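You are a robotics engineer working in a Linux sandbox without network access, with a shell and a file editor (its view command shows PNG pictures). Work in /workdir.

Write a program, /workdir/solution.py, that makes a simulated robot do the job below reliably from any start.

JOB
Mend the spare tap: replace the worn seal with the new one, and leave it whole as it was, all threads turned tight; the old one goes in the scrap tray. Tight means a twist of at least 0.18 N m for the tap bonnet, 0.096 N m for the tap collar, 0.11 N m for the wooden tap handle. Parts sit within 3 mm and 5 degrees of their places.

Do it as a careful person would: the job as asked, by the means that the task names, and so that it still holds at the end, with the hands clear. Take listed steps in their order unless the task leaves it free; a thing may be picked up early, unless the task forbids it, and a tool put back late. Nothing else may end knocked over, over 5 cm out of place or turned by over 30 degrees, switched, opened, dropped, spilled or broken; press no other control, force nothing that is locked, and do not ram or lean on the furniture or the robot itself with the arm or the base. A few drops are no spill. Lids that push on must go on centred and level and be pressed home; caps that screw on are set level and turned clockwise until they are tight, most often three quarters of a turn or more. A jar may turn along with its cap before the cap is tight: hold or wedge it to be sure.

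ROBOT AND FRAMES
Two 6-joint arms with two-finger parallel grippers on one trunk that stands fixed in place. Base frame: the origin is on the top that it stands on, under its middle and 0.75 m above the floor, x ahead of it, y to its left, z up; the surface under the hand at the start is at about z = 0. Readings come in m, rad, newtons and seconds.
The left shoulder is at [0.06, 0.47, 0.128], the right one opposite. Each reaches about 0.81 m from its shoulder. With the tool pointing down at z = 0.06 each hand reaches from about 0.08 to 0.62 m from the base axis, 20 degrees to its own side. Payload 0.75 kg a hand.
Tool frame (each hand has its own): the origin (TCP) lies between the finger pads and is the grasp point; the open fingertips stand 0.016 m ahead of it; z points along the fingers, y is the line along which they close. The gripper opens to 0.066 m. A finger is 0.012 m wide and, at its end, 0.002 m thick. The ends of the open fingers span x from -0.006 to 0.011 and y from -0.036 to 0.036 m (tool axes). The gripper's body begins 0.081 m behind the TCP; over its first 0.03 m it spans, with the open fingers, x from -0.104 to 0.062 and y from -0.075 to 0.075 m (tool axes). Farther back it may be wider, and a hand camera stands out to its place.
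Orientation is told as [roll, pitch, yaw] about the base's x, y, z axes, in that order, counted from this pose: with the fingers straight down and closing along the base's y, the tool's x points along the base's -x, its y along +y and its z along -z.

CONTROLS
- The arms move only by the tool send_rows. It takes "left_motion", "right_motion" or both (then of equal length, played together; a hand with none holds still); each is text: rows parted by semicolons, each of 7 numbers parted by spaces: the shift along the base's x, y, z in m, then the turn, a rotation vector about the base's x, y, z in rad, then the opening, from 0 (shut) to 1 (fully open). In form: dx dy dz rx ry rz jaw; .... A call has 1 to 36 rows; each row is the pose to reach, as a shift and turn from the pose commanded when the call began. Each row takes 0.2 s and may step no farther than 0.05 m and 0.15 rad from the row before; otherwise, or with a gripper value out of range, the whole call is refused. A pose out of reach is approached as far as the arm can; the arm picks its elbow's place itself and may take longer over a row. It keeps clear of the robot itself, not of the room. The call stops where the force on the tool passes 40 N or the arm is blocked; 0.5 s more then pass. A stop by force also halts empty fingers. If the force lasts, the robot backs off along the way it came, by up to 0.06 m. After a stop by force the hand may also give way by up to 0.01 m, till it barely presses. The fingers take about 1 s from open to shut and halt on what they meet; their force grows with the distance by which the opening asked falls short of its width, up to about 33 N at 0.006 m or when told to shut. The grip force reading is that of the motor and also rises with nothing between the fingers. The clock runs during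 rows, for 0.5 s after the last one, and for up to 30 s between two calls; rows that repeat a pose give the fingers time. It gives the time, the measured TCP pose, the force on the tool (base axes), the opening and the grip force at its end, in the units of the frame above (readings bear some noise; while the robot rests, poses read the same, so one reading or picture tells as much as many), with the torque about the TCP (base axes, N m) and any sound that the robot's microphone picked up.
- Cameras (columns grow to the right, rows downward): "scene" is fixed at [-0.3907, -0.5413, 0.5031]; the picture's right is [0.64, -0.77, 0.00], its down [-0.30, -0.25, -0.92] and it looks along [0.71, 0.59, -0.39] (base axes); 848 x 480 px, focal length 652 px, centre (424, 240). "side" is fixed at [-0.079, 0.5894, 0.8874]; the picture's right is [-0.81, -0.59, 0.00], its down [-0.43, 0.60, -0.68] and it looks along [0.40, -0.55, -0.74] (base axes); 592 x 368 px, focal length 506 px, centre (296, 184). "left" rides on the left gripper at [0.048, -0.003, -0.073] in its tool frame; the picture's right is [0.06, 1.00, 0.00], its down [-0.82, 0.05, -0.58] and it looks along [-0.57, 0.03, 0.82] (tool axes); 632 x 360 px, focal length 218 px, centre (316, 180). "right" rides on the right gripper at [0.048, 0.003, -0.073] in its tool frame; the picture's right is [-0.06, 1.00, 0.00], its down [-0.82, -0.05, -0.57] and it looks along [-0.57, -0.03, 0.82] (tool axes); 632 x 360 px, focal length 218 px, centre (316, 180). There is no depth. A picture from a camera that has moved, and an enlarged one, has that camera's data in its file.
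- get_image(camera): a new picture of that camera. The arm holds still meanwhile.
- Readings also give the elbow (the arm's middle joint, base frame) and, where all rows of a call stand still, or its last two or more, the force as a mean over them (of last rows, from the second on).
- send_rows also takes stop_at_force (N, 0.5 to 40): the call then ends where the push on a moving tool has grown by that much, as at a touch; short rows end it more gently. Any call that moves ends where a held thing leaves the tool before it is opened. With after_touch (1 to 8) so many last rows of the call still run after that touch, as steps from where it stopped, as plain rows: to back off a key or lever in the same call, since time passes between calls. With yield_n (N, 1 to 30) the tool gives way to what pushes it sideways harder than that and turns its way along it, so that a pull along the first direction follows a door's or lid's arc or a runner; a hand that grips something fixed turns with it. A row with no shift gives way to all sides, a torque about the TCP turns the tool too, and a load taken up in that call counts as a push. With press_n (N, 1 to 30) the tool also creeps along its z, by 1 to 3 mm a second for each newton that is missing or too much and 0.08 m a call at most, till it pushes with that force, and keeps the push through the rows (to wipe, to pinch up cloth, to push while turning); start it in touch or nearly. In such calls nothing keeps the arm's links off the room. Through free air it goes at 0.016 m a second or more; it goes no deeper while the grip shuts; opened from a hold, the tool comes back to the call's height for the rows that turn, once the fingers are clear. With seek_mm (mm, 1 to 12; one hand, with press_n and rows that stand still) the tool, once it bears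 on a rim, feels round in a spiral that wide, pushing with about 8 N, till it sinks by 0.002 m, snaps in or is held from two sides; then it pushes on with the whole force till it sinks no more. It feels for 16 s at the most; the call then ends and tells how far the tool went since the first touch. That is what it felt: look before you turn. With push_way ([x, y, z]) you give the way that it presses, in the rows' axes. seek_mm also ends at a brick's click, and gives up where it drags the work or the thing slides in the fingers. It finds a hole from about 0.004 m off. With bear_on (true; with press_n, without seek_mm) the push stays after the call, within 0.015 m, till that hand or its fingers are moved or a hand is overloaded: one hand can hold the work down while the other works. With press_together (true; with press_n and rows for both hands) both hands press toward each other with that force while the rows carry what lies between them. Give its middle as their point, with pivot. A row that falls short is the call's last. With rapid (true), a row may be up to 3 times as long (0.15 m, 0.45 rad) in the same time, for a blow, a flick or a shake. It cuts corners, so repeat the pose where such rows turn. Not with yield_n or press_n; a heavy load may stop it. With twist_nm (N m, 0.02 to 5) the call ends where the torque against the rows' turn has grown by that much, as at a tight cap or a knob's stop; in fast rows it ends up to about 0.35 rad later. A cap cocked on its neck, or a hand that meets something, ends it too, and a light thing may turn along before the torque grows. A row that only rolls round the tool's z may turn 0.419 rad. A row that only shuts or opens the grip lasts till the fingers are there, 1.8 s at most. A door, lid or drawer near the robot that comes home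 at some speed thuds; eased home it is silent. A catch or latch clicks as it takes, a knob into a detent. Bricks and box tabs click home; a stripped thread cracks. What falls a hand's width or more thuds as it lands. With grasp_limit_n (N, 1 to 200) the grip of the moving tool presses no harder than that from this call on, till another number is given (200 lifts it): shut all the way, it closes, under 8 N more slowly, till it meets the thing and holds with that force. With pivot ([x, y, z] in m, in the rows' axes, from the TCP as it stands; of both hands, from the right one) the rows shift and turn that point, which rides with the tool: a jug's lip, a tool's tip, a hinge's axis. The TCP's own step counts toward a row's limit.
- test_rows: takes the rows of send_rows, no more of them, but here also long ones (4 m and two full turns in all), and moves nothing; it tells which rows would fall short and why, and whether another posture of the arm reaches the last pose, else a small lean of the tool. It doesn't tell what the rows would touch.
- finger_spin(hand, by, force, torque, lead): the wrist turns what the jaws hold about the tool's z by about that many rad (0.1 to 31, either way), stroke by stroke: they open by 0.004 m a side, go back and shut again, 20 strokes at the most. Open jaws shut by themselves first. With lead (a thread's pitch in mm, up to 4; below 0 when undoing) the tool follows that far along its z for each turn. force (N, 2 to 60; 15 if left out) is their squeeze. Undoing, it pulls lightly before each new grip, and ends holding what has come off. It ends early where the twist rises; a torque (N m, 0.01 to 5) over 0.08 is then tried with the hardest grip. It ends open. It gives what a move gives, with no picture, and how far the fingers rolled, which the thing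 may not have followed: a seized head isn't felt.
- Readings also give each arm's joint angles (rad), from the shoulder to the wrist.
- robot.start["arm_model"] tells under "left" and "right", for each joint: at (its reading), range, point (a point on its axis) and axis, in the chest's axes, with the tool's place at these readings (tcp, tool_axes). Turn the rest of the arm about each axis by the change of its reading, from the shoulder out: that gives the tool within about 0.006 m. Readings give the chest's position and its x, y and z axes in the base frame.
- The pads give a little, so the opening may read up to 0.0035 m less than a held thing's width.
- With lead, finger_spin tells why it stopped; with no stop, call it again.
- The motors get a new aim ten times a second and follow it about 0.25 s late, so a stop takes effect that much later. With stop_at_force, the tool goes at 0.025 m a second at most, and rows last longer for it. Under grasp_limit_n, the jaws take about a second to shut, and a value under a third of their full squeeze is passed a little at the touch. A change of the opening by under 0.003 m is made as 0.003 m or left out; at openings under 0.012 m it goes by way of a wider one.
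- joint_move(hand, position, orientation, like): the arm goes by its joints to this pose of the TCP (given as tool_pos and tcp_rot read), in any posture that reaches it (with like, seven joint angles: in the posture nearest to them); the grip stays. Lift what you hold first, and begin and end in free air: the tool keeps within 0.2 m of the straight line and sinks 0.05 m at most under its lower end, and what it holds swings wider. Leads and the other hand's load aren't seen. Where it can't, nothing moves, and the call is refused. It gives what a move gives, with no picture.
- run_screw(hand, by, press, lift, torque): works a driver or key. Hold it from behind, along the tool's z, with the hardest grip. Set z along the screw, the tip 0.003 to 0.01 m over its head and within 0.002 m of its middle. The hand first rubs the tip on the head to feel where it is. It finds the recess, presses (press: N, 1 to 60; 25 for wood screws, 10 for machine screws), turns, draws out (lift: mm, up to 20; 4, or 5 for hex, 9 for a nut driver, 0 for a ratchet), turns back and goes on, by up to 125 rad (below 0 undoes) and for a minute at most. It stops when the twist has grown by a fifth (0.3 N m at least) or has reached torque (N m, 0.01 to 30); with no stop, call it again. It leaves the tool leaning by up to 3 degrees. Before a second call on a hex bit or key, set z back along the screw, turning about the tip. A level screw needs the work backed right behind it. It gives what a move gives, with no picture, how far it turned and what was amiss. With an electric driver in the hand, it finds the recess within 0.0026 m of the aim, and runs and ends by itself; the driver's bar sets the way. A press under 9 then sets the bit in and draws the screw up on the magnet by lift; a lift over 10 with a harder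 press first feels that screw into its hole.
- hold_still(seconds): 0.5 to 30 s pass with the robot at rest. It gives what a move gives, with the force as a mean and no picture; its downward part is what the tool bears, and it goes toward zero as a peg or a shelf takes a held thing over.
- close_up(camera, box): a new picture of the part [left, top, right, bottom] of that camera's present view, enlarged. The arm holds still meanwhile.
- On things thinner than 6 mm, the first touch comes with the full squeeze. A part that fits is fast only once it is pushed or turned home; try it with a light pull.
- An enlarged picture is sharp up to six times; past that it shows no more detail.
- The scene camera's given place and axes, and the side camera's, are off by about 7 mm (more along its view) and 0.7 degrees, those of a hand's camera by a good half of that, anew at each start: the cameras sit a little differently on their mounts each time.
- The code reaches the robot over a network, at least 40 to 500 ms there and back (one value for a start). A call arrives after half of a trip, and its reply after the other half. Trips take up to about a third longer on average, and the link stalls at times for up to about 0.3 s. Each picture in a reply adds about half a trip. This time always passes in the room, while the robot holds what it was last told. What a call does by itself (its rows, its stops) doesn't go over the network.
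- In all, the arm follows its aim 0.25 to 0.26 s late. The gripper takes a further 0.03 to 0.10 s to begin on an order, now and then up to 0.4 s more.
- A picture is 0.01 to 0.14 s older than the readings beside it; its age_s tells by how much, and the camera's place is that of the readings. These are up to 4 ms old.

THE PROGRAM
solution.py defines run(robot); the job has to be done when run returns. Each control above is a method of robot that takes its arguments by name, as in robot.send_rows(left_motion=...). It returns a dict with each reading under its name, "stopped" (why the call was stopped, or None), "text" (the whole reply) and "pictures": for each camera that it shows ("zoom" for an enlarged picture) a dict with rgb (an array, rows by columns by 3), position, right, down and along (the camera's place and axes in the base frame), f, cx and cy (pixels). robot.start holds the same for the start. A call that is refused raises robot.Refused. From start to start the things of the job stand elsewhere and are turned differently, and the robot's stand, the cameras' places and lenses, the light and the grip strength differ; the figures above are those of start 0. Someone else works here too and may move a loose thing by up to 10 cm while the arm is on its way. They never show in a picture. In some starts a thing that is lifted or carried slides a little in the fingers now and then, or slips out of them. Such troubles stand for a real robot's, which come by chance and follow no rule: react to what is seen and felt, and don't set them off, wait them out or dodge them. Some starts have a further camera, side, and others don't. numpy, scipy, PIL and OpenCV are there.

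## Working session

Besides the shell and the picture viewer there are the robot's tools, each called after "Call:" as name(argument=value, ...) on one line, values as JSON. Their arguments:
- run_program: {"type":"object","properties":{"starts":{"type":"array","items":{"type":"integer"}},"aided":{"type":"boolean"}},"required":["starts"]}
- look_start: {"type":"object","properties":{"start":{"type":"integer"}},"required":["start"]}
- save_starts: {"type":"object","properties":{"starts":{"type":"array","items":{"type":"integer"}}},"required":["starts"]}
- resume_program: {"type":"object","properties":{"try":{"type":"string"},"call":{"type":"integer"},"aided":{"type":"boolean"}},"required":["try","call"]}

Start 0 reads:
clock: 0.0
left_tool_pos: [0.3966, 0.4695, 0.2696]
left_tcp_rot: [0.002, 0.014, 0.0]
left_force: [0.1, 0.1, -0.9]
left_torque: [0.01, 0.0, 0.0]
left_finger_gap: 0.0661
left_grasp_force: 0.2
left_joint angles: [0.002, -0.059, 0.0, 1.501, -0.002, 1.714, 0.002]
left_elbow: [0.102, 0.4699, 0.4309]
right_tool_pos: [0.3511, -0.3057, 0.2756]
right_tcp_rot: [-0.009, 0.012, 0.003]
right_force: [1.2, -1.0, -0.3]
right_torque: [-0.04, 0.04, 0.03]
right_finger_gap: 0.0661
right_grasp_force: 0.0
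right_joint angles: [0.515, -0.063, 0.0, 1.485, 0.0, 1.735, 0.51]
right_elbow: [0.0952, -0.4501, 0.4308]
chest position: [0.0001, -0.0002, 0.128]
chest axes: [[1.0, 0.0, 0.0], [0.0, 1.0, 0.0], [0.0, 0.0, 1.0]]
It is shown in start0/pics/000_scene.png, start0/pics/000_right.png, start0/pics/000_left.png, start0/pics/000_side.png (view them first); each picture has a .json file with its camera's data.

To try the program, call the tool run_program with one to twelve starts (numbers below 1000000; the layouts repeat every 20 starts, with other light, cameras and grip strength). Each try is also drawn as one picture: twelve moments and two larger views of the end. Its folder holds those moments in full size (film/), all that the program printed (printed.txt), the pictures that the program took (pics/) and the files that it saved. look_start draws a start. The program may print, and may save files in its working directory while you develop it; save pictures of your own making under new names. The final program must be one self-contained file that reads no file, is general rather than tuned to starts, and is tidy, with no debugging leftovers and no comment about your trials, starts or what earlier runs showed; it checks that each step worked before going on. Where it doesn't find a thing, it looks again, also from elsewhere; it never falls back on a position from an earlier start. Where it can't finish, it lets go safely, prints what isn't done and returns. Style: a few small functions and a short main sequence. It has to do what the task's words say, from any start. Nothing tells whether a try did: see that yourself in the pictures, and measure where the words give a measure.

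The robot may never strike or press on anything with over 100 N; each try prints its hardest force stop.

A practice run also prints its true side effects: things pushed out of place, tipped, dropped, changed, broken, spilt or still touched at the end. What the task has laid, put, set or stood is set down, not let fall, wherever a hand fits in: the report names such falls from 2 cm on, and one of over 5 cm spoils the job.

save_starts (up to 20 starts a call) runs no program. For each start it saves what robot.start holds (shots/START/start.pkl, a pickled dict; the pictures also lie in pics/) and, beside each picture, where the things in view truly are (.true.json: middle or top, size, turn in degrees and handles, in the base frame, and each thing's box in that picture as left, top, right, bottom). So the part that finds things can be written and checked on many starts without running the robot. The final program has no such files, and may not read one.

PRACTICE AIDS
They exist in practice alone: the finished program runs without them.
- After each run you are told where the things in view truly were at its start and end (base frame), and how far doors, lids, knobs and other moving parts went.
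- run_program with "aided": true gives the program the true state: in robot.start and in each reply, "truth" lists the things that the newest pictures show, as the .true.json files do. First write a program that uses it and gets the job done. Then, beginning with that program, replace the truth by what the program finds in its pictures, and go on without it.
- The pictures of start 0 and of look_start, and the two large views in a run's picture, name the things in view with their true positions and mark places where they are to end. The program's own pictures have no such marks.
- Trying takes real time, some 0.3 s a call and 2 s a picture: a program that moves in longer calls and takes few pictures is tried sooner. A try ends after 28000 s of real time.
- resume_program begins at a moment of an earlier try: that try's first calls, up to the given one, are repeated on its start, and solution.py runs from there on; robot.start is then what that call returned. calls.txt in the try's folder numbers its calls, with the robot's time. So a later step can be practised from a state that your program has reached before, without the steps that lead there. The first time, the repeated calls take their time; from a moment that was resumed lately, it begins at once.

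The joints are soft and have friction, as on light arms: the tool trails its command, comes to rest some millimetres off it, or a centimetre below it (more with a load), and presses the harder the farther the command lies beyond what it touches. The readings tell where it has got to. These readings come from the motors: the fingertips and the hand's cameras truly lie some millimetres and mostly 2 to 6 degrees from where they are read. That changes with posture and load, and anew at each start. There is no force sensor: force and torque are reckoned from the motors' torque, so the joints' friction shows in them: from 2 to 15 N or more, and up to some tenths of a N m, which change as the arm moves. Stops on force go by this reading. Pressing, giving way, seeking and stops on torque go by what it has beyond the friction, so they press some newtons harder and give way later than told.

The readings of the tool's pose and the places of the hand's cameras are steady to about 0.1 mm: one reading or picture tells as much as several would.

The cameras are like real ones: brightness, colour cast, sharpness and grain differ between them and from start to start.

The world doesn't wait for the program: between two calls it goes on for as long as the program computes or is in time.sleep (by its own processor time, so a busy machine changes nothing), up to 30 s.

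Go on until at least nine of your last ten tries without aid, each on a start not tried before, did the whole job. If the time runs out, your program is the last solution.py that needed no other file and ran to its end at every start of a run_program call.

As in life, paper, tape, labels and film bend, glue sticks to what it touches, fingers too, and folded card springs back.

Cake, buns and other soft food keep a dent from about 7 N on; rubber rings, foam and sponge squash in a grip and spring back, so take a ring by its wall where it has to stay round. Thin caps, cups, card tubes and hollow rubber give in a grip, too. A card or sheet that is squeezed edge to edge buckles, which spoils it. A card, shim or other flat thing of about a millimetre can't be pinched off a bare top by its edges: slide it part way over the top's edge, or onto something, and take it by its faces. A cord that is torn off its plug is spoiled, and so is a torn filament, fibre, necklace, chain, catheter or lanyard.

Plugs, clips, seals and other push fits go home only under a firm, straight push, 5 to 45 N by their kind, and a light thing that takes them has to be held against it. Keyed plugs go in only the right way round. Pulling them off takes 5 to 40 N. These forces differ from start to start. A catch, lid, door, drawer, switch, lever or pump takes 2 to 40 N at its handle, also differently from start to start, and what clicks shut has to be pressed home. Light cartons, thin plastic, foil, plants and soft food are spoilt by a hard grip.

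```bash
cd /workdir; ls -laR . | head -50; for f in start0/pics/*.json; do echo $f; cat $f; echo; done; nproc; python3 -c "import cv2, scipy, numpy; print(cv2.__version__, scipy.__version__, numpy.__version__)"
```

```text
.:
total 16
drwxr-xr-x  4 agent agent 4096 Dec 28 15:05 .
drwxr-xr-x 22 root  root  4096 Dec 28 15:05 ..
drwxr-xr-x  2 agent agent 4096 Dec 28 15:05 pics
drwxr-xr-x  3 agent agent 4096 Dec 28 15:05 start0

./pics:
total 8
drwxr-xr-x 2 agent agent 4096 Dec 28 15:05 .
drwxr-xr-x 4 agent agent 4096 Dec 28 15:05 ..

./start0:
total 12
drwxr-xr-x 3 agent agent 4096 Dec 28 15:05 .
drwxr-xr-x 4 agent agent 4096 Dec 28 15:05 ..
drwxr-xr-x 2 agent agent 4096 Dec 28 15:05 pics

./start0/pics:
total 1632
drwxr-xr-x 2 agent agent   4096 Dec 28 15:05 .
drwxr-xr-x 3 agent agent   4096 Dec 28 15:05 ..
-rw-r--r-- 1 agent agent    197 Jan  1  1970 000_left.json
-rw-r--r-- 1 agent agent 367353 Jan  1  1970 000_left.png
-rw-r--r-- 1 agent agent    199 Jan  1  1970 000_right.json
-rw-r--r-- 1 agent agent 310327 Jan  1  1970 000_right.png
-rw-r--r-- 1 agent agent    199 Jan  1  1970 000_scene.json
-rw-r--r-- 1 agent agent 578509 Jan  1  1970 000_scene.png
-rw-r--r-- 1 agent agent    198 Jan  1  1970 000_side.json
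-rw-r--r-- 1 agent agent 384186 Jan  1  1970 000_side.png
start0/pics/000_left.json
{"position": [0.3494, 0.4665, 0.3435], "right": [-0.0608, 0.9982, 0.0037], "down": [0.825, 0.0481, 0.5632], "along": [0.5619, 0.0372, -0.8264], "f": 217.8, "cx": 316.0, "cy": 180.0, "age_s": 0.044}
start0/pics/000_right.json
{"position": [0.3047, -0.3023, 0.3487], "right": [0.056, 0.9984, -0.0086], "down": [0.8247, -0.0414, 0.564], "along": [0.5627, -0.0387, -0.8257], "f": 217.8, "cx": 316.0, "cy": 180.0, "age_s": 0.051}
start0/pics/000_scene.json
{"position": [-0.3907, -0.5413, 0.5031], "right": [0.6388, -0.7694, 0.0], "down": [-0.2979, -0.2473, -0.922], "along": [0.7094, 0.5889, -0.3872], "f": 651.5, "cx": 424.0, "cy": 240.0, "age_s": 0.031}
start0/pics/000_side.json
{"position": [-0.079, 0.5894, 0.8874], "right": [-0.8105, -0.5858, 0.0], "down": [-0.4316, 0.5971, -0.6762], "along": [0.3961, -0.548, -0.7368], "f": 505.5, "cx": 296.0, "cy": 184.0, "age_s": 0.051}
2
4.12.0 1.16.1 2.3.5
```

View /workdir/start0/pics/000_scene.png

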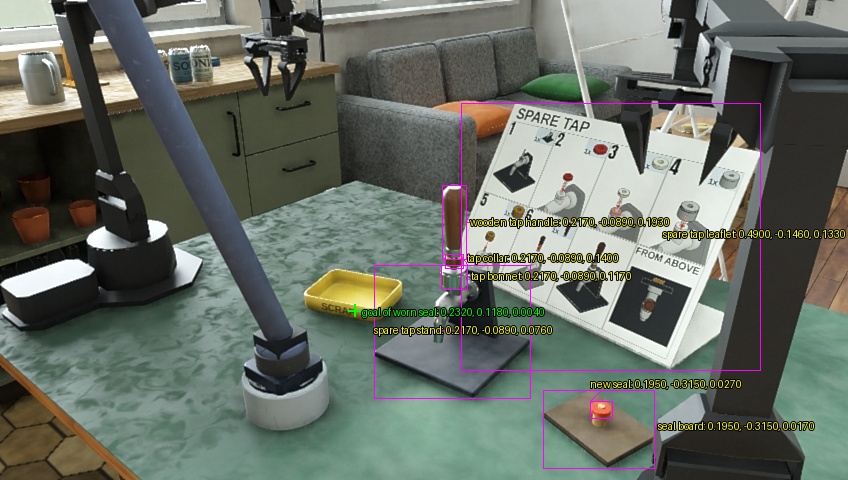

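View /workdir/start0/pics/000_right.png

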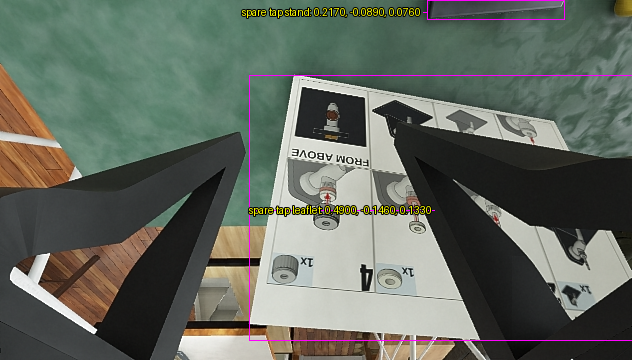

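View /workdir/start0/pics/000_left.png

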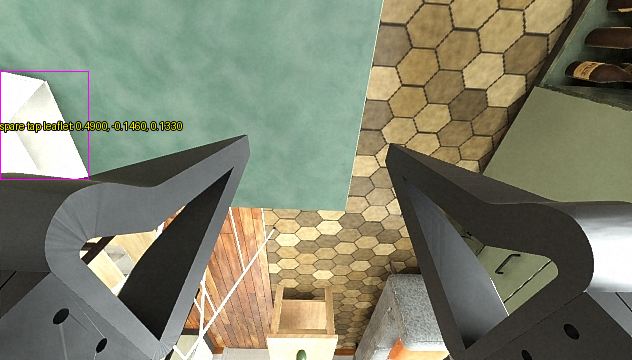

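View /workdir/start0/pics/000_side.png

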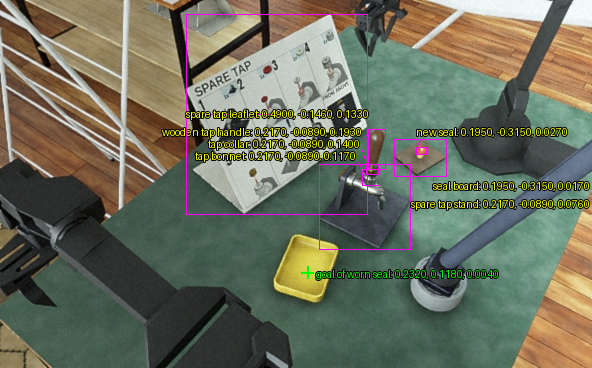

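Call:
save_starts(starts=[0,1,2,3,4,5,6,7,8,9,10,11,12,13,14,15,16,17,18,19])

```text
shots/0: start.pkl, pics/000_scene.true.json, pics/000_right.true.json, pics/000_left.true.json, pics/000_side.true.json
shots/1: start.pkl, pics/000_scene.true.json, pics/000_right.true.json, pics/000_left.true.json, pics/000_side.true.json
shots/2: start.pkl, pics/000_scene.true.json, pics/000_right.true.json, pics/000_left.true.json, pics/000_side.true.json
shots/3: start.pkl, pics/000_scene.true.json, pics/000_right.true.json, pics/000_left.true.json, pics/000_side.true.json
shots/4: start.pkl, pics/000_scene.true.json, pics/000_right.true.json, pics/000_left.true.json, pics/000_side.true.json
shots/5: start.pkl, pics/000_scene.true.json, pics/000_right.true.json, pics/000_left.true.json, pics/000_side.true.json
shots/6: start.pkl, pics/000_scene.true.json, pics/000_right.true.json, pics/000_left.true.json, pics/000_side.true.json
shots/7: start.pkl, pics/000_scene.true.json, pics/000_right.true.json, pics/000_left.true.json, pics/000_side.true.json
shots/8: start.pkl, pics/000_scene.true.json, pics/000_right.true.json, pics/000_left.true.json, pics/000_side.true.json
shots/9: start.pkl, pics/000_scene.true.json, pics/000_right.true.json, pics/000_left.true.json, pics/000_side.true.json
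shots/10: start.pkl, pics/000_scene.true.json, pics/000_right.true.json, pics/000_left.true.json, pics/000_side.true.json
shots/11: start.pkl, pics/000_scene.true.json, pics/000_right.true.json, pics/000_left.true.json, pics/000_side.true.json
shots/12: start.pkl, pics/000_scene.true.json, pics/000_right.true.json, pics/000_left.true.json, pics/000_side.true.json
shots/13: start.pkl, pics/000_scene.true.json, pics/000_right.true.json, pics/000_left.true.json, pics/000_side.true.json
shots/14: start.pkl, pics/000_scene.true.json, pics/000_right.true.json, pics/000_left.true.json, pics/000_side.true.json
shots/15: start.pkl, pics/000_scene.true.json, pics/000_right.true.json, pics/000_left.true.json, pics/000_side.true.json
shots/16: start.pkl, pics/000_scene.true.json, pics/000_right.true.json, pics/000_left.true.json, pics/000_side.true.json
shots/17: start.pkl, pics/000_scene.true.json, pics/000_right.true.json, pics/000_left.true.json, pics/000_side.true.json
shots/18: start.pkl, pics/000_scene.true.json, pics/000_right.true.json, pics/000_left.true.json, pics/000_side.true.json
shots/19: start.pkl, pics/000_scene.true.json, pics/000_right.true.json, pics/000_left.true.json, pics/000_side.true.json
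```

```bash
cd /workdir; ls -la . shots shots/0 shots/0/pics; cat shots/0/pics/*scene.true.json
```

```text
.:
total 20
drwxr-xr-x  5 agent agent 4096 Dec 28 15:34 .
drwxr-xr-x 22 root  root  4096 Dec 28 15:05 ..
drwxr-xr-x  2 agent agent 4096 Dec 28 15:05 pics
drwxr-xr-x 22 agent agent 4096 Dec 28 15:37 shots
drwxr-xr-x  3 agent agent 4096 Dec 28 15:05 start0

shots:
total 88
drwxr-xr-x 22 agent agent 4096 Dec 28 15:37 .
drwxr-xr-x  5 agent agent 4096 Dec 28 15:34 ..
drwxr-xr-x  3 agent agent 4096 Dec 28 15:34 0
drwxr-xr-x  3 agent agent 4096 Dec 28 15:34 1
drwxr-xr-x  3 agent agent 4096 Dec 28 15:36 10
drwxr-xr-x  3 agent agent 4096 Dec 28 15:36 11
drwxr-xr-x  3 agent agent 4096 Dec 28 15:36 12
drwxr-xr-x  3 agent agent 4096 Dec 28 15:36 13
drwxr-xr-x  3 agent agent 4096 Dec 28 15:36 14
drwxr-xr-x  3 agent agent 4096 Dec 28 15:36 15
drwxr-xr-x  3 agent agent 4096 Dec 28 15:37 16
drwxr-xr-x  3 agent agent 4096 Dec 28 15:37 17
drwxr-xr-x  3 agent agent 4096 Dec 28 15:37 18
drwxr-xr-x  3 agent agent 4096 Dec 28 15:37 19
drwxr-xr-x  3 agent agent 4096 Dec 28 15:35 2
drwxr-xr-x  3 agent agent 4096 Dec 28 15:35 3
drwxr-xr-x  3 agent agent 4096 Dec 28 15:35 4
drwxr-xr-x  3 agent agent 4096 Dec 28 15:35 5
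drwxr-xr-x  3 agent agent 4096 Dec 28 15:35 6
drwxr-xr-x  3 agent agent 4096 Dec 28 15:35 7
drwxr-xr-x  3 agent agent 4096 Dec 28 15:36 8
drwxr-xr-x  3 agent agent 4096 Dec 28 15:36 9

shots/0:
total 3184
drwxr-xr-x  3 agent agent    4096 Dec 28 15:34 .
drwxr-xr-x 22 agent agent    4096 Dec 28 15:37 ..
drwxr-xr-x  2 agent agent    4096 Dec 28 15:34 pics
-rw-r--r--  1 agent agent 3244806 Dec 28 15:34 start.pkl

shots/0/pics:
total 1668
drwxr-xr-x 2 agent agent   4096 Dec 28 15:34 .
drwxr-xr-x 3 agent agent   4096 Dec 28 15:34 ..
-rw-r--r-- 1 agent agent    197 Jan  1  1970 000_left.json
-rw-r--r-- 1 agent agent 379254 Jan  1  1970 000_left.png
-rw-r--r-- 1 agent agent   1154 Jan  1  1970 000_left.true.json
-rw-r--r-- 1 agent agent    199 Jan  1  1970 000_right.json
-rw-r--r-- 1 agent agent 316154 Jan  1  1970 000_right.png
-rw-r--r-- 1 agent agent   1183 Jan  1  1970 000_right.true.json
-rw-r--r-- 1 agent agent    199 Jan  1  1970 000_scene.json
-rw-r--r-- 1 agent agent 576211 Jan  1  1970 000_scene.png
-rw-r--r-- 1 agent agent   1332 Jan  1  1970 000_scene.true.json
-rw-r--r-- 1 agent agent    198 Jan  1  1970 000_side.json
-rw-r--r-- 1 agent agent 386062 Jan  1  1970 000_side.png
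-rw-r--r-- 1 agent agent   1331 Jan  1  1970 000_side.true.json
{"time_s": 0.0, "things": [{"name": "spare tap stand", "centre": [0.217, -0.089, 0.076], "size": [0.16, 0.15, 0.152], "yaw": -87.0, "tilt": 0, "foot_top_z": [0.0, 0.152], "box": [374, 265, 530, 398]}, {"name": "new seal", "centre": [0.195, -0.315, 0.027], "size": [0.023, 0.022, 0.006], "yaw": -108.0, "tilt": 0, "foot_top_z": [0.024, 0.03], "box": [590, 401, 612, 418]}, {"name": "tap bonnet", "centre": [0.217, -0.089, 0.117], "size": [0.034, 0.032, 0.022], "yaw": -87.0, "tilt": 0, "foot_top_z": [0.106, 0.128], "box": [441, 265, 467, 289]}, {"name": "tap collar", "centre": [0.217, -0.089, 0.14], "size": [0.024, 0.023, 0.012], "yaw": -87.0, "tilt": 0, "foot_top_z": [0.134, 0.146], "box": [445, 254, 463, 268]}, {"name": "wooden tap handle", "centre": [0.217, -0.089, 0.193], "size": [0.03, 0.03, 0.093], "yaw": -87.0, "tilt": 0, "foot_top_z": [0.146, 0.239], "box": [442, 185, 466, 259]}, {"name": "tap scrap", "top": [0.232, 0.118, 0.004], "size": [0.124, 0.094], "yaw": -73.0}, {"name": "spare tap leaflet", "centre": [0.49, -0.146, 0.133], "size": [0.42, 0.193, 0.265], "yaw": -100.0, "tilt": 0, "foot_top_z": [0.0, 0.265], "box": [461, 103, 760, 370]}, {"name": "seal board", "centre": [0.195, -0.315, 0.017], "size": [0.1, 0.08, 0.033], "yaw": -108.0, "tilt": 0, "foot_top_z": [0.0, 0.033], "box": [543, 390, 654, 468]}]}
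```

```bash
cd /workdir; cat > tools_starts.py <<'E'
import json,pickle,numpy as np
for s in range(20):
    st=pickle.load(open(f'shots/{s}/start.pkl','rb'))
    T={}
    for c in ['scene','side','left','right']:
        try:
            for t in json.load(open(f'shots/{s}/pics/000_{c}.true.json'))['things']: T[t['name']]=t
        except Exception as e: pass
    print(s, list(st['pictures']), st['left_tool_pos'],st['right_tool_pos'], st['pictures']['scene']['position'], st.get('chest position'))
    for n,t in T.items(): print('    ',n,t.get('centre',t.get('top')),t['size'],t['yaw'],t.get('foot_top_z'))
E
python3 tools_starts.py; python3 -c "
import pickle
s=pickle.load(open('shots/0/start.pkl','rb'))
for k,v in s.items():
    if k!='pictures': print(k,':',v)
"
```

```text
0 ['scene', 'right', 'left', 'side'] [0.3966, 0.4695, 0.2696] [0.3511, -0.3057, 0.2756] [-0.3907 -0.5413  0.5031] [0.0001, -0.0002, 0.128]
     spare tap stand [0.217, -0.089, 0.076] [0.16, 0.15, 0.152] -87.0 [0.0, 0.152]
     new seal [0.195, -0.315, 0.027] [0.023, 0.022, 0.006] -108.0 [0.024, 0.03]
     tap bonnet [0.217, -0.089, 0.117] [0.034, 0.032, 0.022] -87.0 [0.106, 0.128]
     tap collar [0.217, -0.089, 0.14] [0.024, 0.023, 0.012] -87.0 [0.134, 0.146]
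     wooden tap handle [0.217, -0.089, 0.193] [0.03, 0.03, 0.093] -87.0 [0.146, 0.239]
     tap scrap [0.232, 0.118, 0.004] [0.124, 0.094] -73.0 None
     spare tap leaflet [0.49, -0.146, 0.133] [0.42, 0.193, 0.265] -100.0 [0.0, 0.265]
     seal board [0.195, -0.315, 0.017] [0.1, 0.08, 0.033] -108.0 [0.0, 0.033]
1 ['scene', 'right', 'left', 'side'] [0.271, 0.0997, 0.3077] [0.3185, -0.1527, 0.2753] [-0.2103  0.5656  0.4348] [-0.0002, -0.0, 0.1279]
     spare tap stand [0.236, -0.078, 0.076] [0.16, 0.15, 0.152] -50.0 [0.0, 0.152]
     new seal [0.248, -0.35, 0.027] [0.023, 0.022, 0.006] -119.0 [0.024, 0.03]
     tap bonnet [0.236, -0.078, 0.117] [0.034, 0.032, 0.022] -50.0 [0.106, 0.128]
     tap collar [0.236, -0.078, 0.14] [0.024, 0.023, 0.012] -50.0 [0.134, 0.146]
     wooden tap handle [0.236, -0.078, 0.193] [0.03, 0.03, 0.093] -50.0 [0.146, 0.239]
     tap scrap [0.31, 0.179, 0.004] [0.124, 0.094] -93.0 None
     scrap tray [0.31, 0.179, 0.013] [0.13, 0.1, 0.026] -93.0 [0.0, 0.026]
     spare tap leaflet [0.596, -0.097, 0.133] [0.42, 0.193, 0.265] -99.0 [0.0, 0.265]
     seal board [0.248, -0.35, 0.017] [0.1, 0.08, 0.033] -119.0 [0.0, 0.033]
2 ['scene', 'right', 'left', 'side'] [0.3315, 0.121, 0.2744] [0.3098, -0.1691, 0.2758] [-0.4351  0.8064  0.5339] [-0.0001, -0.0001, 0.1278]
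     spare tap stand [0.267, -0.079, 0.076] [0.16, 0.15, 0.152] -142.0 [0.0, 0.152]
     new seal [0.248, -0.35, 0.027] [0.023, 0.022, 0.006] -85.0 [0.024, 0.03]
     tap bonnet [0.267, -0.079, 0.117] [0.034, 0.032, 0.022] -142.0 [0.106, 0.128]
     tap collar [0.267, -0.079, 0.14] [0.024, 0.023, 0.012] -142.0 [0.134, 0.146]
     wooden tap handle [0.267, -0.079, 0.193] [0.03, 0.03, 0.093] -142.0 [0.146, 0.239]
     tap scrap [0.336, 0.186, 0.004] [0.124, 0.094] -94.0 None
     scrap tray [0.336, 0.186, 0.013] [0.13, 0.1, 0.026] -94.0 [0.0, 0.026]
     seal board [0.248, -0.35, 0.017] [0.1, 0.08, 0.033] -85.0 [0.0, 0.033]
     spare tap leaflet [0.595, -0.159, 0.133] [0.42, 0.193, 0.265] -96.0 [0.0, 0.265]
3 ['scene', 'right', 'left', 'side'] [0.2851, 0.0458, 0.275] [0.2812, -0.2148, 0.3197] [-0.2326  0.5367  0.528 ] [0.0001, 0.0, 0.1283]
     spare tap stand [0.187, -0.081, 0.076] [0.16, 0.15, 0.152] -109.0 [0.0, 0.152]
     new seal [0.182, -0.358, 0.027] [0.023, 0.022, 0.006] -108.0 [0.024, 0.03]
     tap bonnet [0.187, -0.081, 0.117] [0.034, 0.032, 0.022] -109.0 [0.106, 0.128]
     tap collar [0.187, -0.081, 0.14] [0.024, 0.023, 0.012] -109.0 [0.134, 0.146]
     wooden tap handle [0.187, -0.081, 0.193] [0.03, 0.03, 0.093] -109.0 [0.146, 0.239]
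     tap scrap [0.211, 0.135, 0.004] [0.124, 0.094] -69.0 None
     scrap tray [0.211, 0.135, 0.013] [0.13, 0.1, 0.026] -69.0 [0.0, 0.026]
     spare tap leaflet [0.497, -0.053, 0.133] [0.42, 0.193, 0.265] -91.0 [0.0, 0.265]
     seal board [0.182, -0.358, 0.017] [0.1, 0.08, 0.033] -108.0 [0.0, 0.033]
4 ['scene', 'right', 'left', 'side'] [0.2863, 0.0369, 0.2742] [0.2892, -0.2033, 0.276] [-0.3078  0.5558  0.4758] [0.0002, -0.0001, 0.128]
     spare tap stand [0.167, -0.066, 0.076] [0.16, 0.15, 0.152] -55.0 [0.0, 0.152]
     new seal [0.095, -0.314, 0.027] [0.023, 0.022, 0.006] -102.0 [0.024, 0.03]
     tap bonnet [0.167, -0.066, 0.117] [0.034, 0.032, 0.022] -55.0 [0.106, 0.128]
     tap collar [0.167, -0.066, 0.14] [0.024, 0.023, 0.012] -55.0 [0.134, 0.146]
     wooden tap handle [0.167, -0.066, 0.193] [0.03, 0.03, 0.093] -55.0 [0.146, 0.239]
     tap scrap [0.131, 0.139, 0.004] [0.124, 0.094] -86.0 None
     spare tap leaflet [0.393, -0.054, 0.133] [0.42, 0.193, 0.265] -88.0 [0.0, 0.265]
     scrap tray [0.131, 0.139, 0.013] [0.13, 0.1, 0.026] -86.0 [0.0, 0.026]
     seal board [0.095, -0.314, 0.017] [0.1, 0.08, 0.033] -102.0 [0.0, 0.033]
5 ['scene', 'right', 'left', 'side'] [0.3246, 0.1382, 0.2752] [0.2774, -0.0783, 0.2745] [-0.3023 -0.5629  0.3966] [-0.0, 0.0, 0.1281]
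     spare tap stand [0.201, -0.041, 0.076] [0.16, 0.15, 0.152] -64.0 [0.0, 0.152]
     new seal [0.179, -0.232, 0.027] [0.023, 0.022, 0.006] -56.0 [0.024, 0.03]
     tap bonnet [0.201, -0.041, 0.117] [0.034, 0.032, 0.022] -64.0 [0.106, 0.128]
     tap collar [0.201, -0.041, 0.14] [0.024, 0.023, 0.012] -64.0 [0.134, 0.146]
     wooden tap handle [0.201, -0.041, 0.193] [0.03, 0.03, 0.093] -64.0 [0.146, 0.239]
     tap scrap [0.227, 0.261, 0.004] [0.124, 0.094] -96.0 None
     spare tap leaflet [0.494, 0.072, 0.133] [0.42, 0.193, 0.265] -99.0 [0.0, 0.265]
     scrap tray [0.227, 0.261, 0.013] [0.13, 0.1, 0.026] -96.0 [0.0, 0.026]
     seal board [0.179, -0.232, 0.017] [0.1, 0.08, 0.033] -56.0 [0.0, 0.033]
6 ['scene', 'right', 'left', 'side'] [0.2819, 0.0619, 0.2747] [0.3075, -0.1742, 0.2757] [-0.2471  0.5362  0.472 ] [-0.0001, -0.0001, 0.1279]
     spare tap stand [0.268, -0.088, 0.076] [0.16, 0.15, 0.152] -127.0 [0.0, 0.152]
     new seal [0.2, -0.313, 0.027] [0.023, 0.022, 0.006] -58.0 [0.024, 0.03]
     tap bonnet [0.268, -0.088, 0.117] [0.034, 0.032, 0.022] -127.0 [0.106, 0.128]
     tap collar [0.268, -0.088, 0.14] [0.024, 0.023, 0.012] -127.0 [0.134, 0.146]
     wooden tap handle [0.268, -0.088, 0.193] [0.03, 0.03, 0.093] -127.0 [0.146, 0.239]
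     tap scrap [0.226, 0.129, 0.004] [0.124, 0.094] -117.0 None
     scrap tray [0.226, 0.129, 0.013] [0.13, 0.1, 0.026] -117.0 [0.0, 0.026]
     spare tap leaflet [0.495, -0.084, 0.133] [0.42, 0.193, 0.265] -91.0 [0.0, 0.265]
     seal board [0.2, -0.313, 0.017] [0.1, 0.08, 0.033] -58.0 [0.0, 0.033]
7 ['scene', 'right', 'left', 'side'] [0.3205, 0.2682, 0.2984] [0.285, -0.0477, 0.2746] [-0.4428 -0.5722  0.3767] [-0.0001, 0.0, 0.1281]
     spare tap stand [0.142, -0.001, 0.076] [0.16, 0.15, 0.152] -90.0 [0.0, 0.152]
     new seal [0.134, -0.312, 0.027] [0.023, 0.022, 0.006] -64.0 [0.024, 0.03]
     tap bonnet [0.142, -0.001, 0.117] [0.034, 0.032, 0.022] -90.0 [0.106, 0.128]
     tap collar [0.142, -0.001, 0.14] [0.024, 0.023, 0.012] -90.0 [0.134, 0.146]
     wooden tap handle [0.142, -0.001, 0.193] [0.03, 0.03, 0.093] -90.0 [0.146, 0.239]
     tap scrap [0.209, 0.236, 0.004] [0.124, 0.094] -99.0 None
     spare tap leaflet [0.439, -0.124, 0.133] [0.42, 0.193, 0.265] -101.0 [0.0, 0.265]
     scrap tray [0.209, 0.236, 0.013] [0.13, 0.1, 0.026] -99.0 [0.0, 0.026]
     seal board [0.134, -0.312, 0.017] [0.1, 0.08, 0.033] -64.0 [0.0, 0.033]
8 ['scene', 'right', 'left', 'side'] [0.2736, 0.0911, 0.2746] [0.305, -0.1784, 0.2757] [ 0.1329 -0.8077  0.4258] [0.0, -0.0, 0.1279]
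     spare tap stand [0.213, -0.068, 0.076] [0.16, 0.15, 0.152] -142.0 [0.0, 0.152]
     new seal [0.234, -0.266, 0.027] [0.023, 0.022, 0.006] -61.0 [0.024, 0.03]
     tap bonnet [0.213, -0.068, 0.117] [0.034, 0.032, 0.022] -142.0 [0.106, 0.128]
     tap collar [0.213, -0.068, 0.14] [0.024, 0.023, 0.012] -142.0 [0.134, 0.146]
     wooden tap handle [0.213, -0.068, 0.193] [0.03, 0.03, 0.093] -142.0 [0.146, 0.239]
     tap scrap [0.29, 0.241, 0.004] [0.124, 0.094] -103.0 None
     seal board [0.234, -0.266, 0.017] [0.1, 0.08, 0.033] -61.0 [0.0, 0.033]
     scrap tray [0.29, 0.241, 0.013] [0.13, 0.1, 0.026] -103.0 [0.0, 0.026]
     spare tap leaflet [0.545, -0.105, 0.133] [0.42, 0.193, 0.265] -78.0 [0.0, 0.265]
9 ['scene', 'right', 'left', 'side'] [0.2618, 0.1228, 0.3142] [0.2638, -0.1166, 0.3135] [-0.3459 -0.5199  0.5179] [0.0001, 0.0001, 0.1281]
     spare tap stand [0.209, -0.052, 0.076] [0.16, 0.15, 0.152] -114.0 [0.0, 0.152]
     new seal [0.245, -0.299, 0.027] [0.023, 0.022, 0.006] -106.0 [0.024, 0.03]
     tap bonnet [0.209, -0.052, 0.117] [0.034, 0.032, 0.022] -114.0 [0.106, 0.128]
     tap collar [0.209, -0.052, 0.14] [0.024, 0.023, 0.012] -114.0 [0.134, 0.146]
     wooden tap handle [0.209, -0.052, 0.193] [0.03, 0.03, 0.093] -114.0 [0.146, 0.239]
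     tap scrap [0.311, 0.203, 0.004] [0.124, 0.094] -110.0 None
     scrap tray [0.311, 0.203, 0.013] [0.13, 0.1, 0.026] -110.0 [0.0, 0.026]
     seal board [0.245, -0.299, 0.017] [0.1, 0.08, 0.033] -106.0 [0.0, 0.033]
     spare tap leaflet [0.542, -0.006, 0.133] [0.42, 0.193, 0.265] -94.0 [0.0, 0.265]
10 ['scene', 'right', 'left', 'side'] [0.2842, 0.0495, 0.2743] [0.2985, -0.1881, 0.2953] [-0.3263  0.4153  0.3476] [0.0002, 0.0, 0.128]
     spare tap stand [0.303, -0.091, 0.076] [0.16, 0.15, 0.152] -54.0 [0.0, 0.152]
     new seal [0.257, -0.341, 0.027] [0.023, 0.022, 0.006] -95.0 [0.024, 0.03]
     tap bonnet [0.303, -0.091, 0.117] [0.034, 0.032, 0.022] -54.0 [0.106, 0.128]
     tap collar [0.303, -0.091, 0.14] [0.024, 0.023, 0.012] -54.0 [0.134, 0.146]
     wooden tap handle [0.303, -0.091, 0.193] [0.03, 0.03, 0.093] -54.0 [0.146, 0.239]
     tap scrap [0.354, 0.15, 0.004] [0.124, 0.094] -93.0 None
     scrap tray [0.354, 0.15, 0.013] [0.13, 0.1, 0.026] -93.0 [0.0, 0.026]
     seal board [0.257, -0.341, 0.017] [0.1, 0.08, 0.033] -95.0 [0.0, 0.033]
     spare tap leaflet [0.598, -0.002, 0.133] [0.42, 0.193, 0.265] -81.0 [0.0, 0.265]
11 ['scene', 'right', 'left', 'side'] [0.3968, 0.4694, 0.2998] [0.3558, -0.3773, 0.3051] [-0.3106  0.7749  0.5743] [0.0001, -0.0001, 0.128]
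     spare tap stand [0.149, -0.143, 0.076] [0.16, 0.15, 0.152] -93.0 [0.0, 0.152]
     new seal [0.161, -0.322, 0.027] [0.023, 0.022, 0.006] -63.0 [0.024, 0.03]
     tap bonnet [0.149, -0.143, 0.117] [0.034, 0.032, 0.022] -93.0 [0.106, 0.128]
     tap collar [0.149, -0.143, 0.14] [0.024, 0.023, 0.012] -93.0 [0.134, 0.146]
     wooden tap handle [0.149, -0.143, 0.193] [0.03, 0.03, 0.093] -93.0 [0.146, 0.239]
     tap scrap [0.248, 0.179, 0.004] [0.124, 0.094] -106.0 None
     seal board [0.161, -0.322, 0.017] [0.1, 0.08, 0.033] -63.0 [0.0, 0.033]
     spare tap leaflet [0.492, -0.091, 0.133] [0.42, 0.193, 0.265] -83.0 [0.0, 0.265]
     scrap tray [0.248, 0.179, 0.013] [0.13, 0.1, 0.026] -106.0 [0.0, 0.026]
12 ['scene', 'right', 'left', 'side'] [0.286, 0.0315, 0.2744] [0.3185, -0.2707, 0.2764] [-0.2156  0.5929  0.3838] [0.0001, 0.0, 0.128]
     spare tap stand [0.178, -0.075, 0.076] [0.16, 0.15, 0.152] -102.0 [0.0, 0.152]
     new seal [0.143, -0.247, 0.027] [0.023, 0.022, 0.006] -118.0 [0.024, 0.03]
     tap bonnet [0.178, -0.075, 0.117] [0.034, 0.032, 0.022] -102.0 [0.106, 0.128]
     tap collar [0.178, -0.075, 0.14] [0.024, 0.023, 0.012] -102.0 [0.134, 0.146]
     wooden tap handle [0.178, -0.075, 0.193] [0.03, 0.03, 0.093] -102.0 [0.146, 0.239]
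     tap scrap [0.173, 0.116, 0.004] [0.124, 0.094] -76.0 None
     spare tap leaflet [0.446, 0.074, 0.133] [0.42, 0.193, 0.265] -72.0 [0.0, 0.265]
     scrap tray [0.173, 0.116, 0.013] [0.13, 0.1, 0.026] -76.0 [0.0, 0.026]
     seal board [0.143, -0.247, 0.017] [0.1, 0.08, 0.033] -118.0 [0.0, 0.033]
13 ['scene', 'right', 'left', 'side'] [0.2805, 0.0651, 0.2741] [0.2815, -0.2139, 0.3072] [-0.2741  0.6502  0.3996] [-0.0, 0.0001, 0.1281]
     spare tap stand [0.173, -0.086, 0.076] [0.16, 0.15, 0.152] -58.0 [0.0, 0.152]
     new seal [0.178, -0.29, 0.027] [0.023, 0.022, 0.006] -108.0 [0.024, 0.03]
     tap bonnet [0.173, -0.086, 0.117] [0.034, 0.032, 0.022] -58.0 [0.106, 0.128]
     tap collar [0.173, -0.086, 0.14] [0.024, 0.023, 0.012] -58.0 [0.134, 0.146]
     wooden tap handle [0.173, -0.086, 0.193] [0.03, 0.03, 0.093] -58.0 [0.146, 0.239]
     tap scrap [0.27, 0.178, 0.004] [0.124, 0.094] -103.0 None
     scrap tray [0.27, 0.178, 0.013] [0.13, 0.1, 0.026] -103.0 [0.0, 0.026]
     spare tap leaflet [0.497, -0.128, 0.133] [0.42, 0.193, 0.265] -89.0 [0.0, 0.265]
     seal board [0.178, -0.29, 0.017] [0.1, 0.08, 0.033] -108.0 [0.0, 0.033]
14 ['scene', 'right', 'left', 'side'] [0.3301, 0.1257, 0.2749] [0.2785, -0.0774, 0.2747] [-0.2804  0.5836  0.3928] [-0.0003, -0.0001, 0.1278]
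     spare tap stand [0.325, -0.018, 0.076] [0.16, 0.15, 0.152] -145.0 [0.0, 0.152]
     new seal [0.298, -0.221, 0.027] [0.023, 0.022, 0.006] -76.0 [0.024, 0.03]
     tap bonnet [0.325, -0.018, 0.117] [0.034, 0.032, 0.022] -145.0 [0.106, 0.128]
     tap collar [0.325, -0.018, 0.14] [0.024, 0.023, 0.012] -145.0 [0.134, 0.146]
     wooden tap handle [0.325, -0.018, 0.193] [0.03, 0.03, 0.093] -145.0 [0.146, 0.239]
     tap scrap [0.306, 0.22, 0.004] [0.124, 0.094] -106.0 None
     scrap tray [0.306, 0.22, 0.013] [0.13, 0.1, 0.026] -106.0 [0.0, 0.026]
     seal board [0.298, -0.221, 0.017] [0.1, 0.08, 0.033] -76.0 [0.0, 0.033]
     spare tap leaflet [0.593, -0.049, 0.133] [0.42, 0.193, 0.265] -82.0 [0.0, 0.265]
15 ['scene', 'right', 'left', 'side'] [0.3125, 0.1643, 0.2751] [0.256, -0.1334, 0.3091] [-0.3226  0.5381  0.4267] [0.0001, -0.0001, 0.1278]
     spare tap stand [0.171, -0.034, 0.076] [0.16, 0.15, 0.152] -70.0 [0.0, 0.152]
     new seal [0.224, -0.272, 0.027] [0.023, 0.022, 0.006] -81.0 [0.024, 0.03]
     tap bonnet [0.171, -0.034, 0.117] [0.034, 0.032, 0.022] -70.0 [0.106, 0.128]
     tap collar [0.171, -0.034, 0.14] [0.024, 0.023, 0.012] -70.0 [0.134, 0.146]
     wooden tap handle [0.171, -0.034, 0.193] [0.03, 0.03, 0.093] -70.0 [0.146, 0.239]
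     tap scrap [0.301, 0.153, 0.004] [0.124, 0.094] -84.0 None
     scrap tray [0.301, 0.153, 0.013] [0.13, 0.1, 0.026] -84.0 [0.0, 0.026]
     seal board [0.224, -0.272, 0.017] [0.1, 0.08, 0.033] -81.0 [0.0, 0.033]
     spare tap leaflet [0.544, -0.052, 0.133] [0.42, 0.193, 0.265] -91.0 [0.0, 0.265]
16 ['scene', 'right', 'left', 'side'] [0.2737, 0.0904, 0.2753] [0.2998, -0.1866, 0.3019] [0.1806 0.7135 0.3871] [-0.0002, 0.0001, 0.1281]
     spare tap stand [0.248, -0.088, 0.076] [0.16, 0.15, 0.152] -63.0 [0.0, 0.152]
     new seal [0.203, -0.287, 0.027] [0.023, 0.022, 0.006] -80.0 [0.024, 0.03]
     tap bonnet [0.248, -0.088, 0.117] [0.034, 0.032, 0.022] -63.0 [0.106, 0.128]
     tap collar [0.248, -0.088, 0.14] [0.024, 0.023, 0.012] -63.0 [0.134, 0.146]
     wooden tap handle [0.248, -0.088, 0.193] [0.03, 0.03, 0.093] -63.0 [0.146, 0.239]
     tap scrap [0.288, 0.144, 0.004] [0.124, 0.094] -79.0 None
     scrap tray [0.288, 0.144, 0.013] [0.13, 0.1, 0.026] -79.0 [0.0, 0.026]
     seal board [0.203, -0.287, 0.017] [0.1, 0.08, 0.033] -80.0 [0.0, 0.033]
     spare tap leaflet [0.542, -0.028, 0.133] [0.42, 0.193, 0.265] -97.0 [0.0, 0.265]
17 ['scene', 'right', 'left', 'side'] [0.3108, 0.1688, 0.3136] [0.2804, -0.0688, 0.2747] [-0.3626  0.5306  0.4393] [-0.0001, 0.0, 0.128]
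     spare tap stand [0.18, -0.02, 0.076] [0.16, 0.15, 0.152] -121.0 [0.0, 0.152]
     new seal [0.11, -0.302, 0.027] [0.023, 0.022, 0.006] -101.0 [0.024, 0.03]
     tap bonnet [0.18, -0.02, 0.117] [0.034, 0.032, 0.022] -121.0 [0.106, 0.128]
     tap collar [0.18, -0.02, 0.14] [0.024, 0.023, 0.012] -121.0 [0.134, 0.146]
     wooden tap handle [0.18, -0.02, 0.193] [0.03, 0.03, 0.093] -121.0 [0.146, 0.239]
     tap scrap [0.198, 0.193, 0.004] [0.124, 0.094] -87.0 None
     spare tap leaflet [0.448, 0.051, 0.133] [0.42, 0.193, 0.265] -79.0 [0.0, 0.265]
     scrap tray [0.198, 0.193, 0.013] [0.13, 0.1, 0.026] -87.0 [0.0, 0.026]
     seal board [0.11, -0.302, 0.017] [0.1, 0.08, 0.033] -101.0 [0.0, 0.033]
18 ['scene', 'right', 'left', 'side'] [0.287, 0.0324, 0.2759] [0.2794, -0.2174, 0.3112] [-0.2459  0.5192  0.33  ] [0.0001, -0.0001, 0.128]
     spare tap stand [0.244, -0.142, 0.076] [0.16, 0.15, 0.152] -69.0 [0.0, 0.152]
     new seal [0.269, -0.36, 0.027] [0.023, 0.022, 0.006] -86.0 [0.024, 0.03]
     tap bonnet [0.244, -0.142, 0.117] [0.034, 0.032, 0.022] -69.0 [0.106, 0.128]
     tap collar [0.244, -0.142, 0.14] [0.024, 0.023, 0.012] -69.0 [0.134, 0.146]
     wooden tap handle [0.244, -0.142, 0.193] [0.03, 0.03, 0.093] -69.0 [0.146, 0.239]
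     tap scrap [0.347, 0.106, 0.004] [0.124, 0.094] -63.0 None
     scrap tray [0.347, 0.106, 0.013] [0.13, 0.1, 0.026] -63.0 [0.0, 0.026]
     seal board [0.269, -0.36, 0.017] [0.1, 0.08, 0.033] -86.0 [0.0, 0.033]
     spare tap leaflet [0.591, -0.112, 0.133] [0.42, 0.193, 0.265] -78.0 [0.0, 0.265]
19 ['scene', 'right', 'left', 'side'] [0.2781, 0.0758, 0.2744] [0.3142, -0.1604, 0.2753] [-0.1524  0.5569  0.3802] [0.0001, 0.0, 0.128]
     spare tap stand [0.346, -0.071, 0.076] [0.16, 0.15, 0.152] -36.0 [0.0, 0.152]
     new seal [0.293, -0.306, 0.027] [0.023, 0.022, 0.006] -82.0 [0.024, 0.03]
     tap bonnet [0.346, -0.071, 0.117] [0.034, 0.032, 0.022] -36.0 [0.106, 0.128]
     tap collar [0.346, -0.071, 0.14] [0.024, 0.023, 0.012] -36.0 [0.134, 0.146]
     wooden tap handle [0.346, -0.071, 0.193] [0.03, 0.03, 0.093] -36.0 [0.146, 0.239]
     tap scrap [0.318, 0.133, 0.004] [0.124, 0.094] -100.0 None
     scrap tray [0.318, 0.133, 0.013] [0.13, 0.1, 0.026] -100.0 [0.0, 0.026]
     seal board [0.293, -0.306, 0.017] [0.1, 0.08, 0.033] -82.0 [0.0, 0.033]
     spare tap leaflet [0.597, -0.063, 0.133] [0.42, 0.193, 0.265] -84.0 [0.0, 0.265]
stopped : None
text : clock: 0.0
left_tool_pos: [0.3966, 0.4695, 0.2696]
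left_tcp_rot: [0.002, 0.014, 0.0]
left_force: [0.1, 0.1, -0.9]
left_torque: [0.01, 0.0, 0.0]
left_finger_gap: 0.0661
left_grasp_force: 0.2
left_joint angles: [0.002, -0.059, 0.0, 1.501, -0.002, 1.714, 0.002]
left_elbow: [0.102, 0.4699, 0.4309]
right_tool_pos: [0.3511, -0.3057, 0.2756]
right_tcp_rot: [-0.009, 0.012, 0.003]
right_force: [1.2, -1.0, -0.3]
right_torque: [-0.04, 0.04, 0.03]
right_finger_gap: 0.0661
right_grasp_force: 0.0
right_joint angles: [0.515, -0.063, 0.0, 1.485, 0.0, 1.735, 0.51]
right_elbow: [0.0952, -0.4501, 0.4308]
chest position: [0.0001, -0.0002, 0.128]
chest axes: [[1.0, 0.0, 0.0], [0.0, 1.0, 0.0], [0.0, 0.0, 1.0]]
clock : 0.0
left_tool_pos : [0.3966, 0.4695, 0.2696]
left_tcp_rot : [0.002, 0.014, 0.0]
left_force : [0.1, 0.1, -0.9]
left_torque : [0.01, 0.0, 0.0]
left_finger_gap : 0.0661
left_grasp_force : 0.2
left_joint angles : [0.002, -0.059, 0.0, 1.501, -0.002, 1.714, 0.002]
left_elbow : [0.102, 0.4699, 0.4309]
right_tool_pos : [0.3511, -0.3057, 0.2756]
right_tcp_rot : [-0.009, 0.012, 0.003]
right_force : [1.2, -1.0, -0.3]
right_torque : [-0.04, 0.04, 0.03]
right_finger_gap : 0.0661
right_grasp_force : 0.0
right_joint angles : [0.515, -0.063, 0.0, 1.485, 0.0, 1.735, 0.51]
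right_elbow : [0.0952, -0.4501, 0.4308]
chest position : [0.0001, -0.0002, 0.128]
chest axes : [[1.0, 0.0, 0.0], [0.0, 1.0, 0.0], [0.0, 0.0, 1.0]]
arm_model : {'left': {'at': [0.00262, -0.05882, 0.00017, 1.50186, -0.00209, 1.71322, 0.00175], 'range': [[-3.05433, 3.05433], [-1.81514, 1.22173], [0.0, 0.0], [0.03491, 3.10669], [-3.05433, 3.05433], [-1.8326, 2.19911], [-3.05433, 3.05433]], 'point': [[0.06, 0.47, -0.048], [0.06, 0.47, 0.0], [0.06, 0.47, 0.0], [0.1018, 0.4699, 0.303], [0.3002, 0.4694, 0.3285], [0.3994, 0.4691, 0.3412], [0.3978, 0.4694, 0.2365]], 'axis': [[0.0, 0.0, -1.0], [0.0026, 1.0, 0.0], [0.0, 0.0, 0.0], [0.0026, 1.0, 0.0], [-0.9918, 0.0026, -0.1274], [0.0023, 1.0, 0.0021], [0.0147, -0.0022, 0.9999]], 'slides': [False, False, False, False, False, False, False], 'tcp': [0.3965, 0.4696, 0.1415], 'tool_axes': [[-0.9999, -0.0003, 0.0139], [-0.0003, 1.0, 0.0022], [-0.0139, 0.0022, -0.9999]]}, 'right': {'at': [0.514, -0.06283, 0.0, 1.48597, -0.00035, 1.73433, 0.50999], 'range': [[-3.05433, 3.05433], [-1.81514, 1.22173], [0.0, 0.0], [0.03491, 3.10669], [-3.05433, 3.05433], [-1.8326, 2.19911], [-3.05433, 3.05433]], 'point': [[0.06, -0.47, -0.048], [0.06, -0.47, 0.0], [0.06, -0.47, 0.0], [0.0953, -0.45, 0.3032], [0.2676, -0.3528, 0.3326], [0.3537, -0.3041, 0.3473], [0.3523, -0.305, 0.2426]], 'axis': [[0.0, 0.0, 1.0], [-0.4917, 0.8708, 0.0], [0.0, 0.0, 0.0], [-0.4917, 0.8708, 0.0], [0.8613, 0.4863, 0.1472], [-0.4917, 0.8708, -0.0003], [-0.0136, -0.008, -0.9999]], 'slides': [False, False, False, False, False, False, False], 'tcp': [0.3511, -0.3057, 0.1476], 'tool_axes': [[-0.9999, -0.0032, 0.0128], [-0.0033, 1.0, -0.008], [-0.0128, -0.008, -0.9999]]}}
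```

```bash
cd /workdir; cat > solution.py <<'E'
import numpy as np
def run(robot):
    print(robot.start.get('truth'))
    for cam,box in [('scene',[460,100,620,200]),('scene',[590,120,760,240]),('scene',[460,180,620,290]),('scene',[560,220,740,360]),
                    ('scene',[400,175,530,270]),('scene',[400,250,540,350]),('scene',[535,380,675,470]),('side',[320,120,420,230]),('side',[190,20,370,210])]:
        r=robot.close_up(camera=cam,box=box)
        p=r['pictures']['zoom']
        print(cam,box,p['rgb'].shape,{k:v for k,v in p.items() if k!='rgb'})
        print(r['text'])
E
```

```text
(no output)
```

Call:
run_program(starts=[0], aided=true)

```text
start 0: the program ran to its end; ended at 1 s after 9 calls; force stops 0; side effects: none; picture: runs/002_start0/film.png
truly, at the start (base frame, m): spare tap stand middle [0.217, -0.089, 0.076], turned -87.0 degrees; new seal middle [0.195, -0.315, 0.027], turned -108.0 degrees; tap bonnet middle [0.217, -0.089, 0.117], turned -87.0 degrees; tap collar middle [0.217, -0.089, 0.14], turned -87.0 degrees; wooden tap handle middle [0.217, -0.089, 0.193], turned -87.0 degrees; tap scrap top [0.232, 0.118, 0.004], turned -73.0 degrees; spare tap leaflet middle [0.49, -0.146, 0.133], turned -100.0 degrees; seal board middle [0.195, -0.315, 0.017], turned -108.0 degrees
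truly, at the end (base frame, m): spare tap stand middle [0.217, -0.089, 0.076], turned -87.0 degrees; new seal middle [0.195, -0.315, 0.027], turned -108.0 degrees; tap bonnet middle [0.217, -0.089, 0.117], turned -87.0 degrees; tap collar middle [0.217, -0.089, 0.14], turned -87.0 degrees; wooden tap handle middle [0.217, -0.089, 0.193], turned -87.0 degrees; tap scrap top [0.232, 0.118, 0.004], turned -73.0 degrees; spare tap leaflet middle [0.49, -0.146, 0.133], turned -100.0 degrees; seal board middle [0.195, -0.315, 0.017], turned -108.0 degrees
 array([ 0.6388, -0.7694,  0.    ]), 'down': array([-0.2979, -0.2473, -0.922 ]), 'along': array([ 0.7094,  0.5889, -0.3872]), 'f': 2606.1, 'cx': -580.0, 'cy': 480.0, 'age_s': 0.023}
4.00 times; it has an f, cx and cy of its own
scene [460, 180, 620, 290] (480, 848, 3) {'position': array([-0.3907, -0.5413,  0.5031]), 'right': array([ 0.6388, -0.7694,  0.    ]), 'down': array([-0.2979, -0.2473, -0.922 ]), 'along': array([ 0.7094,  0.5889, -0.3872]), 'f': 2843.0, 'cx': -82.2, 'cy': 261.8, 'age_s': 0.036}
4.36 times; it has an f, cx and cy of its own
scene [560, 220, 740, 360] (480, 848, 3) {'position': array([-0.3907, -0.5413,  0.5031]), 'right': array([ 0.6388, -0.7694,  0.    ]), 'down': array([-0.2979, -0.2473, -0.922 ]), 'along': array([ 0.7094,  0.5889, -0.3872]), 'f': 2233.8, 'cx': -350.9, 'cy': 68.6, 'age_s': 0.016}
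3.43 times; it has an f, cx and cy of its own
scene [400, 175, 530, 270] (480, 848, 3) {'position': array([-0.3907, -0.5413,  0.5031]), 'right': array([ 0.6388, -0.7694,  0.    ]), 'down': array([-0.2979, -0.2473, -0.922 ]), 'along': array([ 0.7094,  0.5889, -0.3872]), 'f': 3291.9, 'cx': 216.8, 'cy': 328.4, 'age_s': 0.039}
5.05 times; it has an f, cx and cy of its own
scene [400, 250, 540, 350] (480, 848, 3) {'position': array([-0.3907, -0.5413,  0.5031]), 'right': array([ 0.6388, -0.7694,  0.    ]), 'down': array([-0.2979, -0.2473, -0.922 ]), 'along': array([ 0.7094,  0.5889, -0.3872]), 'f': 3127.3, 'cx': 203.2, 'cy': -48.0, 'age_s': 0.018}
4.80 times; it has an f, cx and cy of its own
scene [535, 380, 675, 470] (480, 848, 3) {'position': array([-0.3907, -0.5413,  0.5031]), 'right': array([ 0.6388, -0.7694,  0.    ]), 'down': array([-0.2979, -0.2473, -0.922 ]), 'along': array([ 0.7094,  0.5889, -0.3872]), 'f': 3474.8, 'cx': -541.3, 'cy': -746.7, 'age_s': 0.031}
5.33 times; it has an f, cx and cy of its own
side [320, 120, 420, 230] (368, 592, 3) {'position': array([-0.079 ,  0.5894,  0.8874]), 'right': array([-0.8105, -0.5858,  0.    ]), 'down': array([-0.4316,  0.5971, -0.6762]), 'along': array([ 0.3961, -0.548 , -0.7368]), 'f': 1691.2, 'cx': 48.4, 'cy': 214.1, 'age_s': 0.052}
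3.35 times; it has an f, cx and cy of its own
side [190, 20, 370, 210] (368, 592, 3) {'position': array([-0.079 ,  0.5894,  0.8874]), 'right': array([-0.8105, -0.5858,  0.    ]), 'down': array([-0.4316,  0.5971, -0.6762]), 'along': array([ 0.3961, -0.548 , -0.7368]), 'f': 979.1, 'cx': 327.0, 'cy': 317.6, 'age_s': 0.021}
1.94 times; it has an f, cx and cy of its own
```

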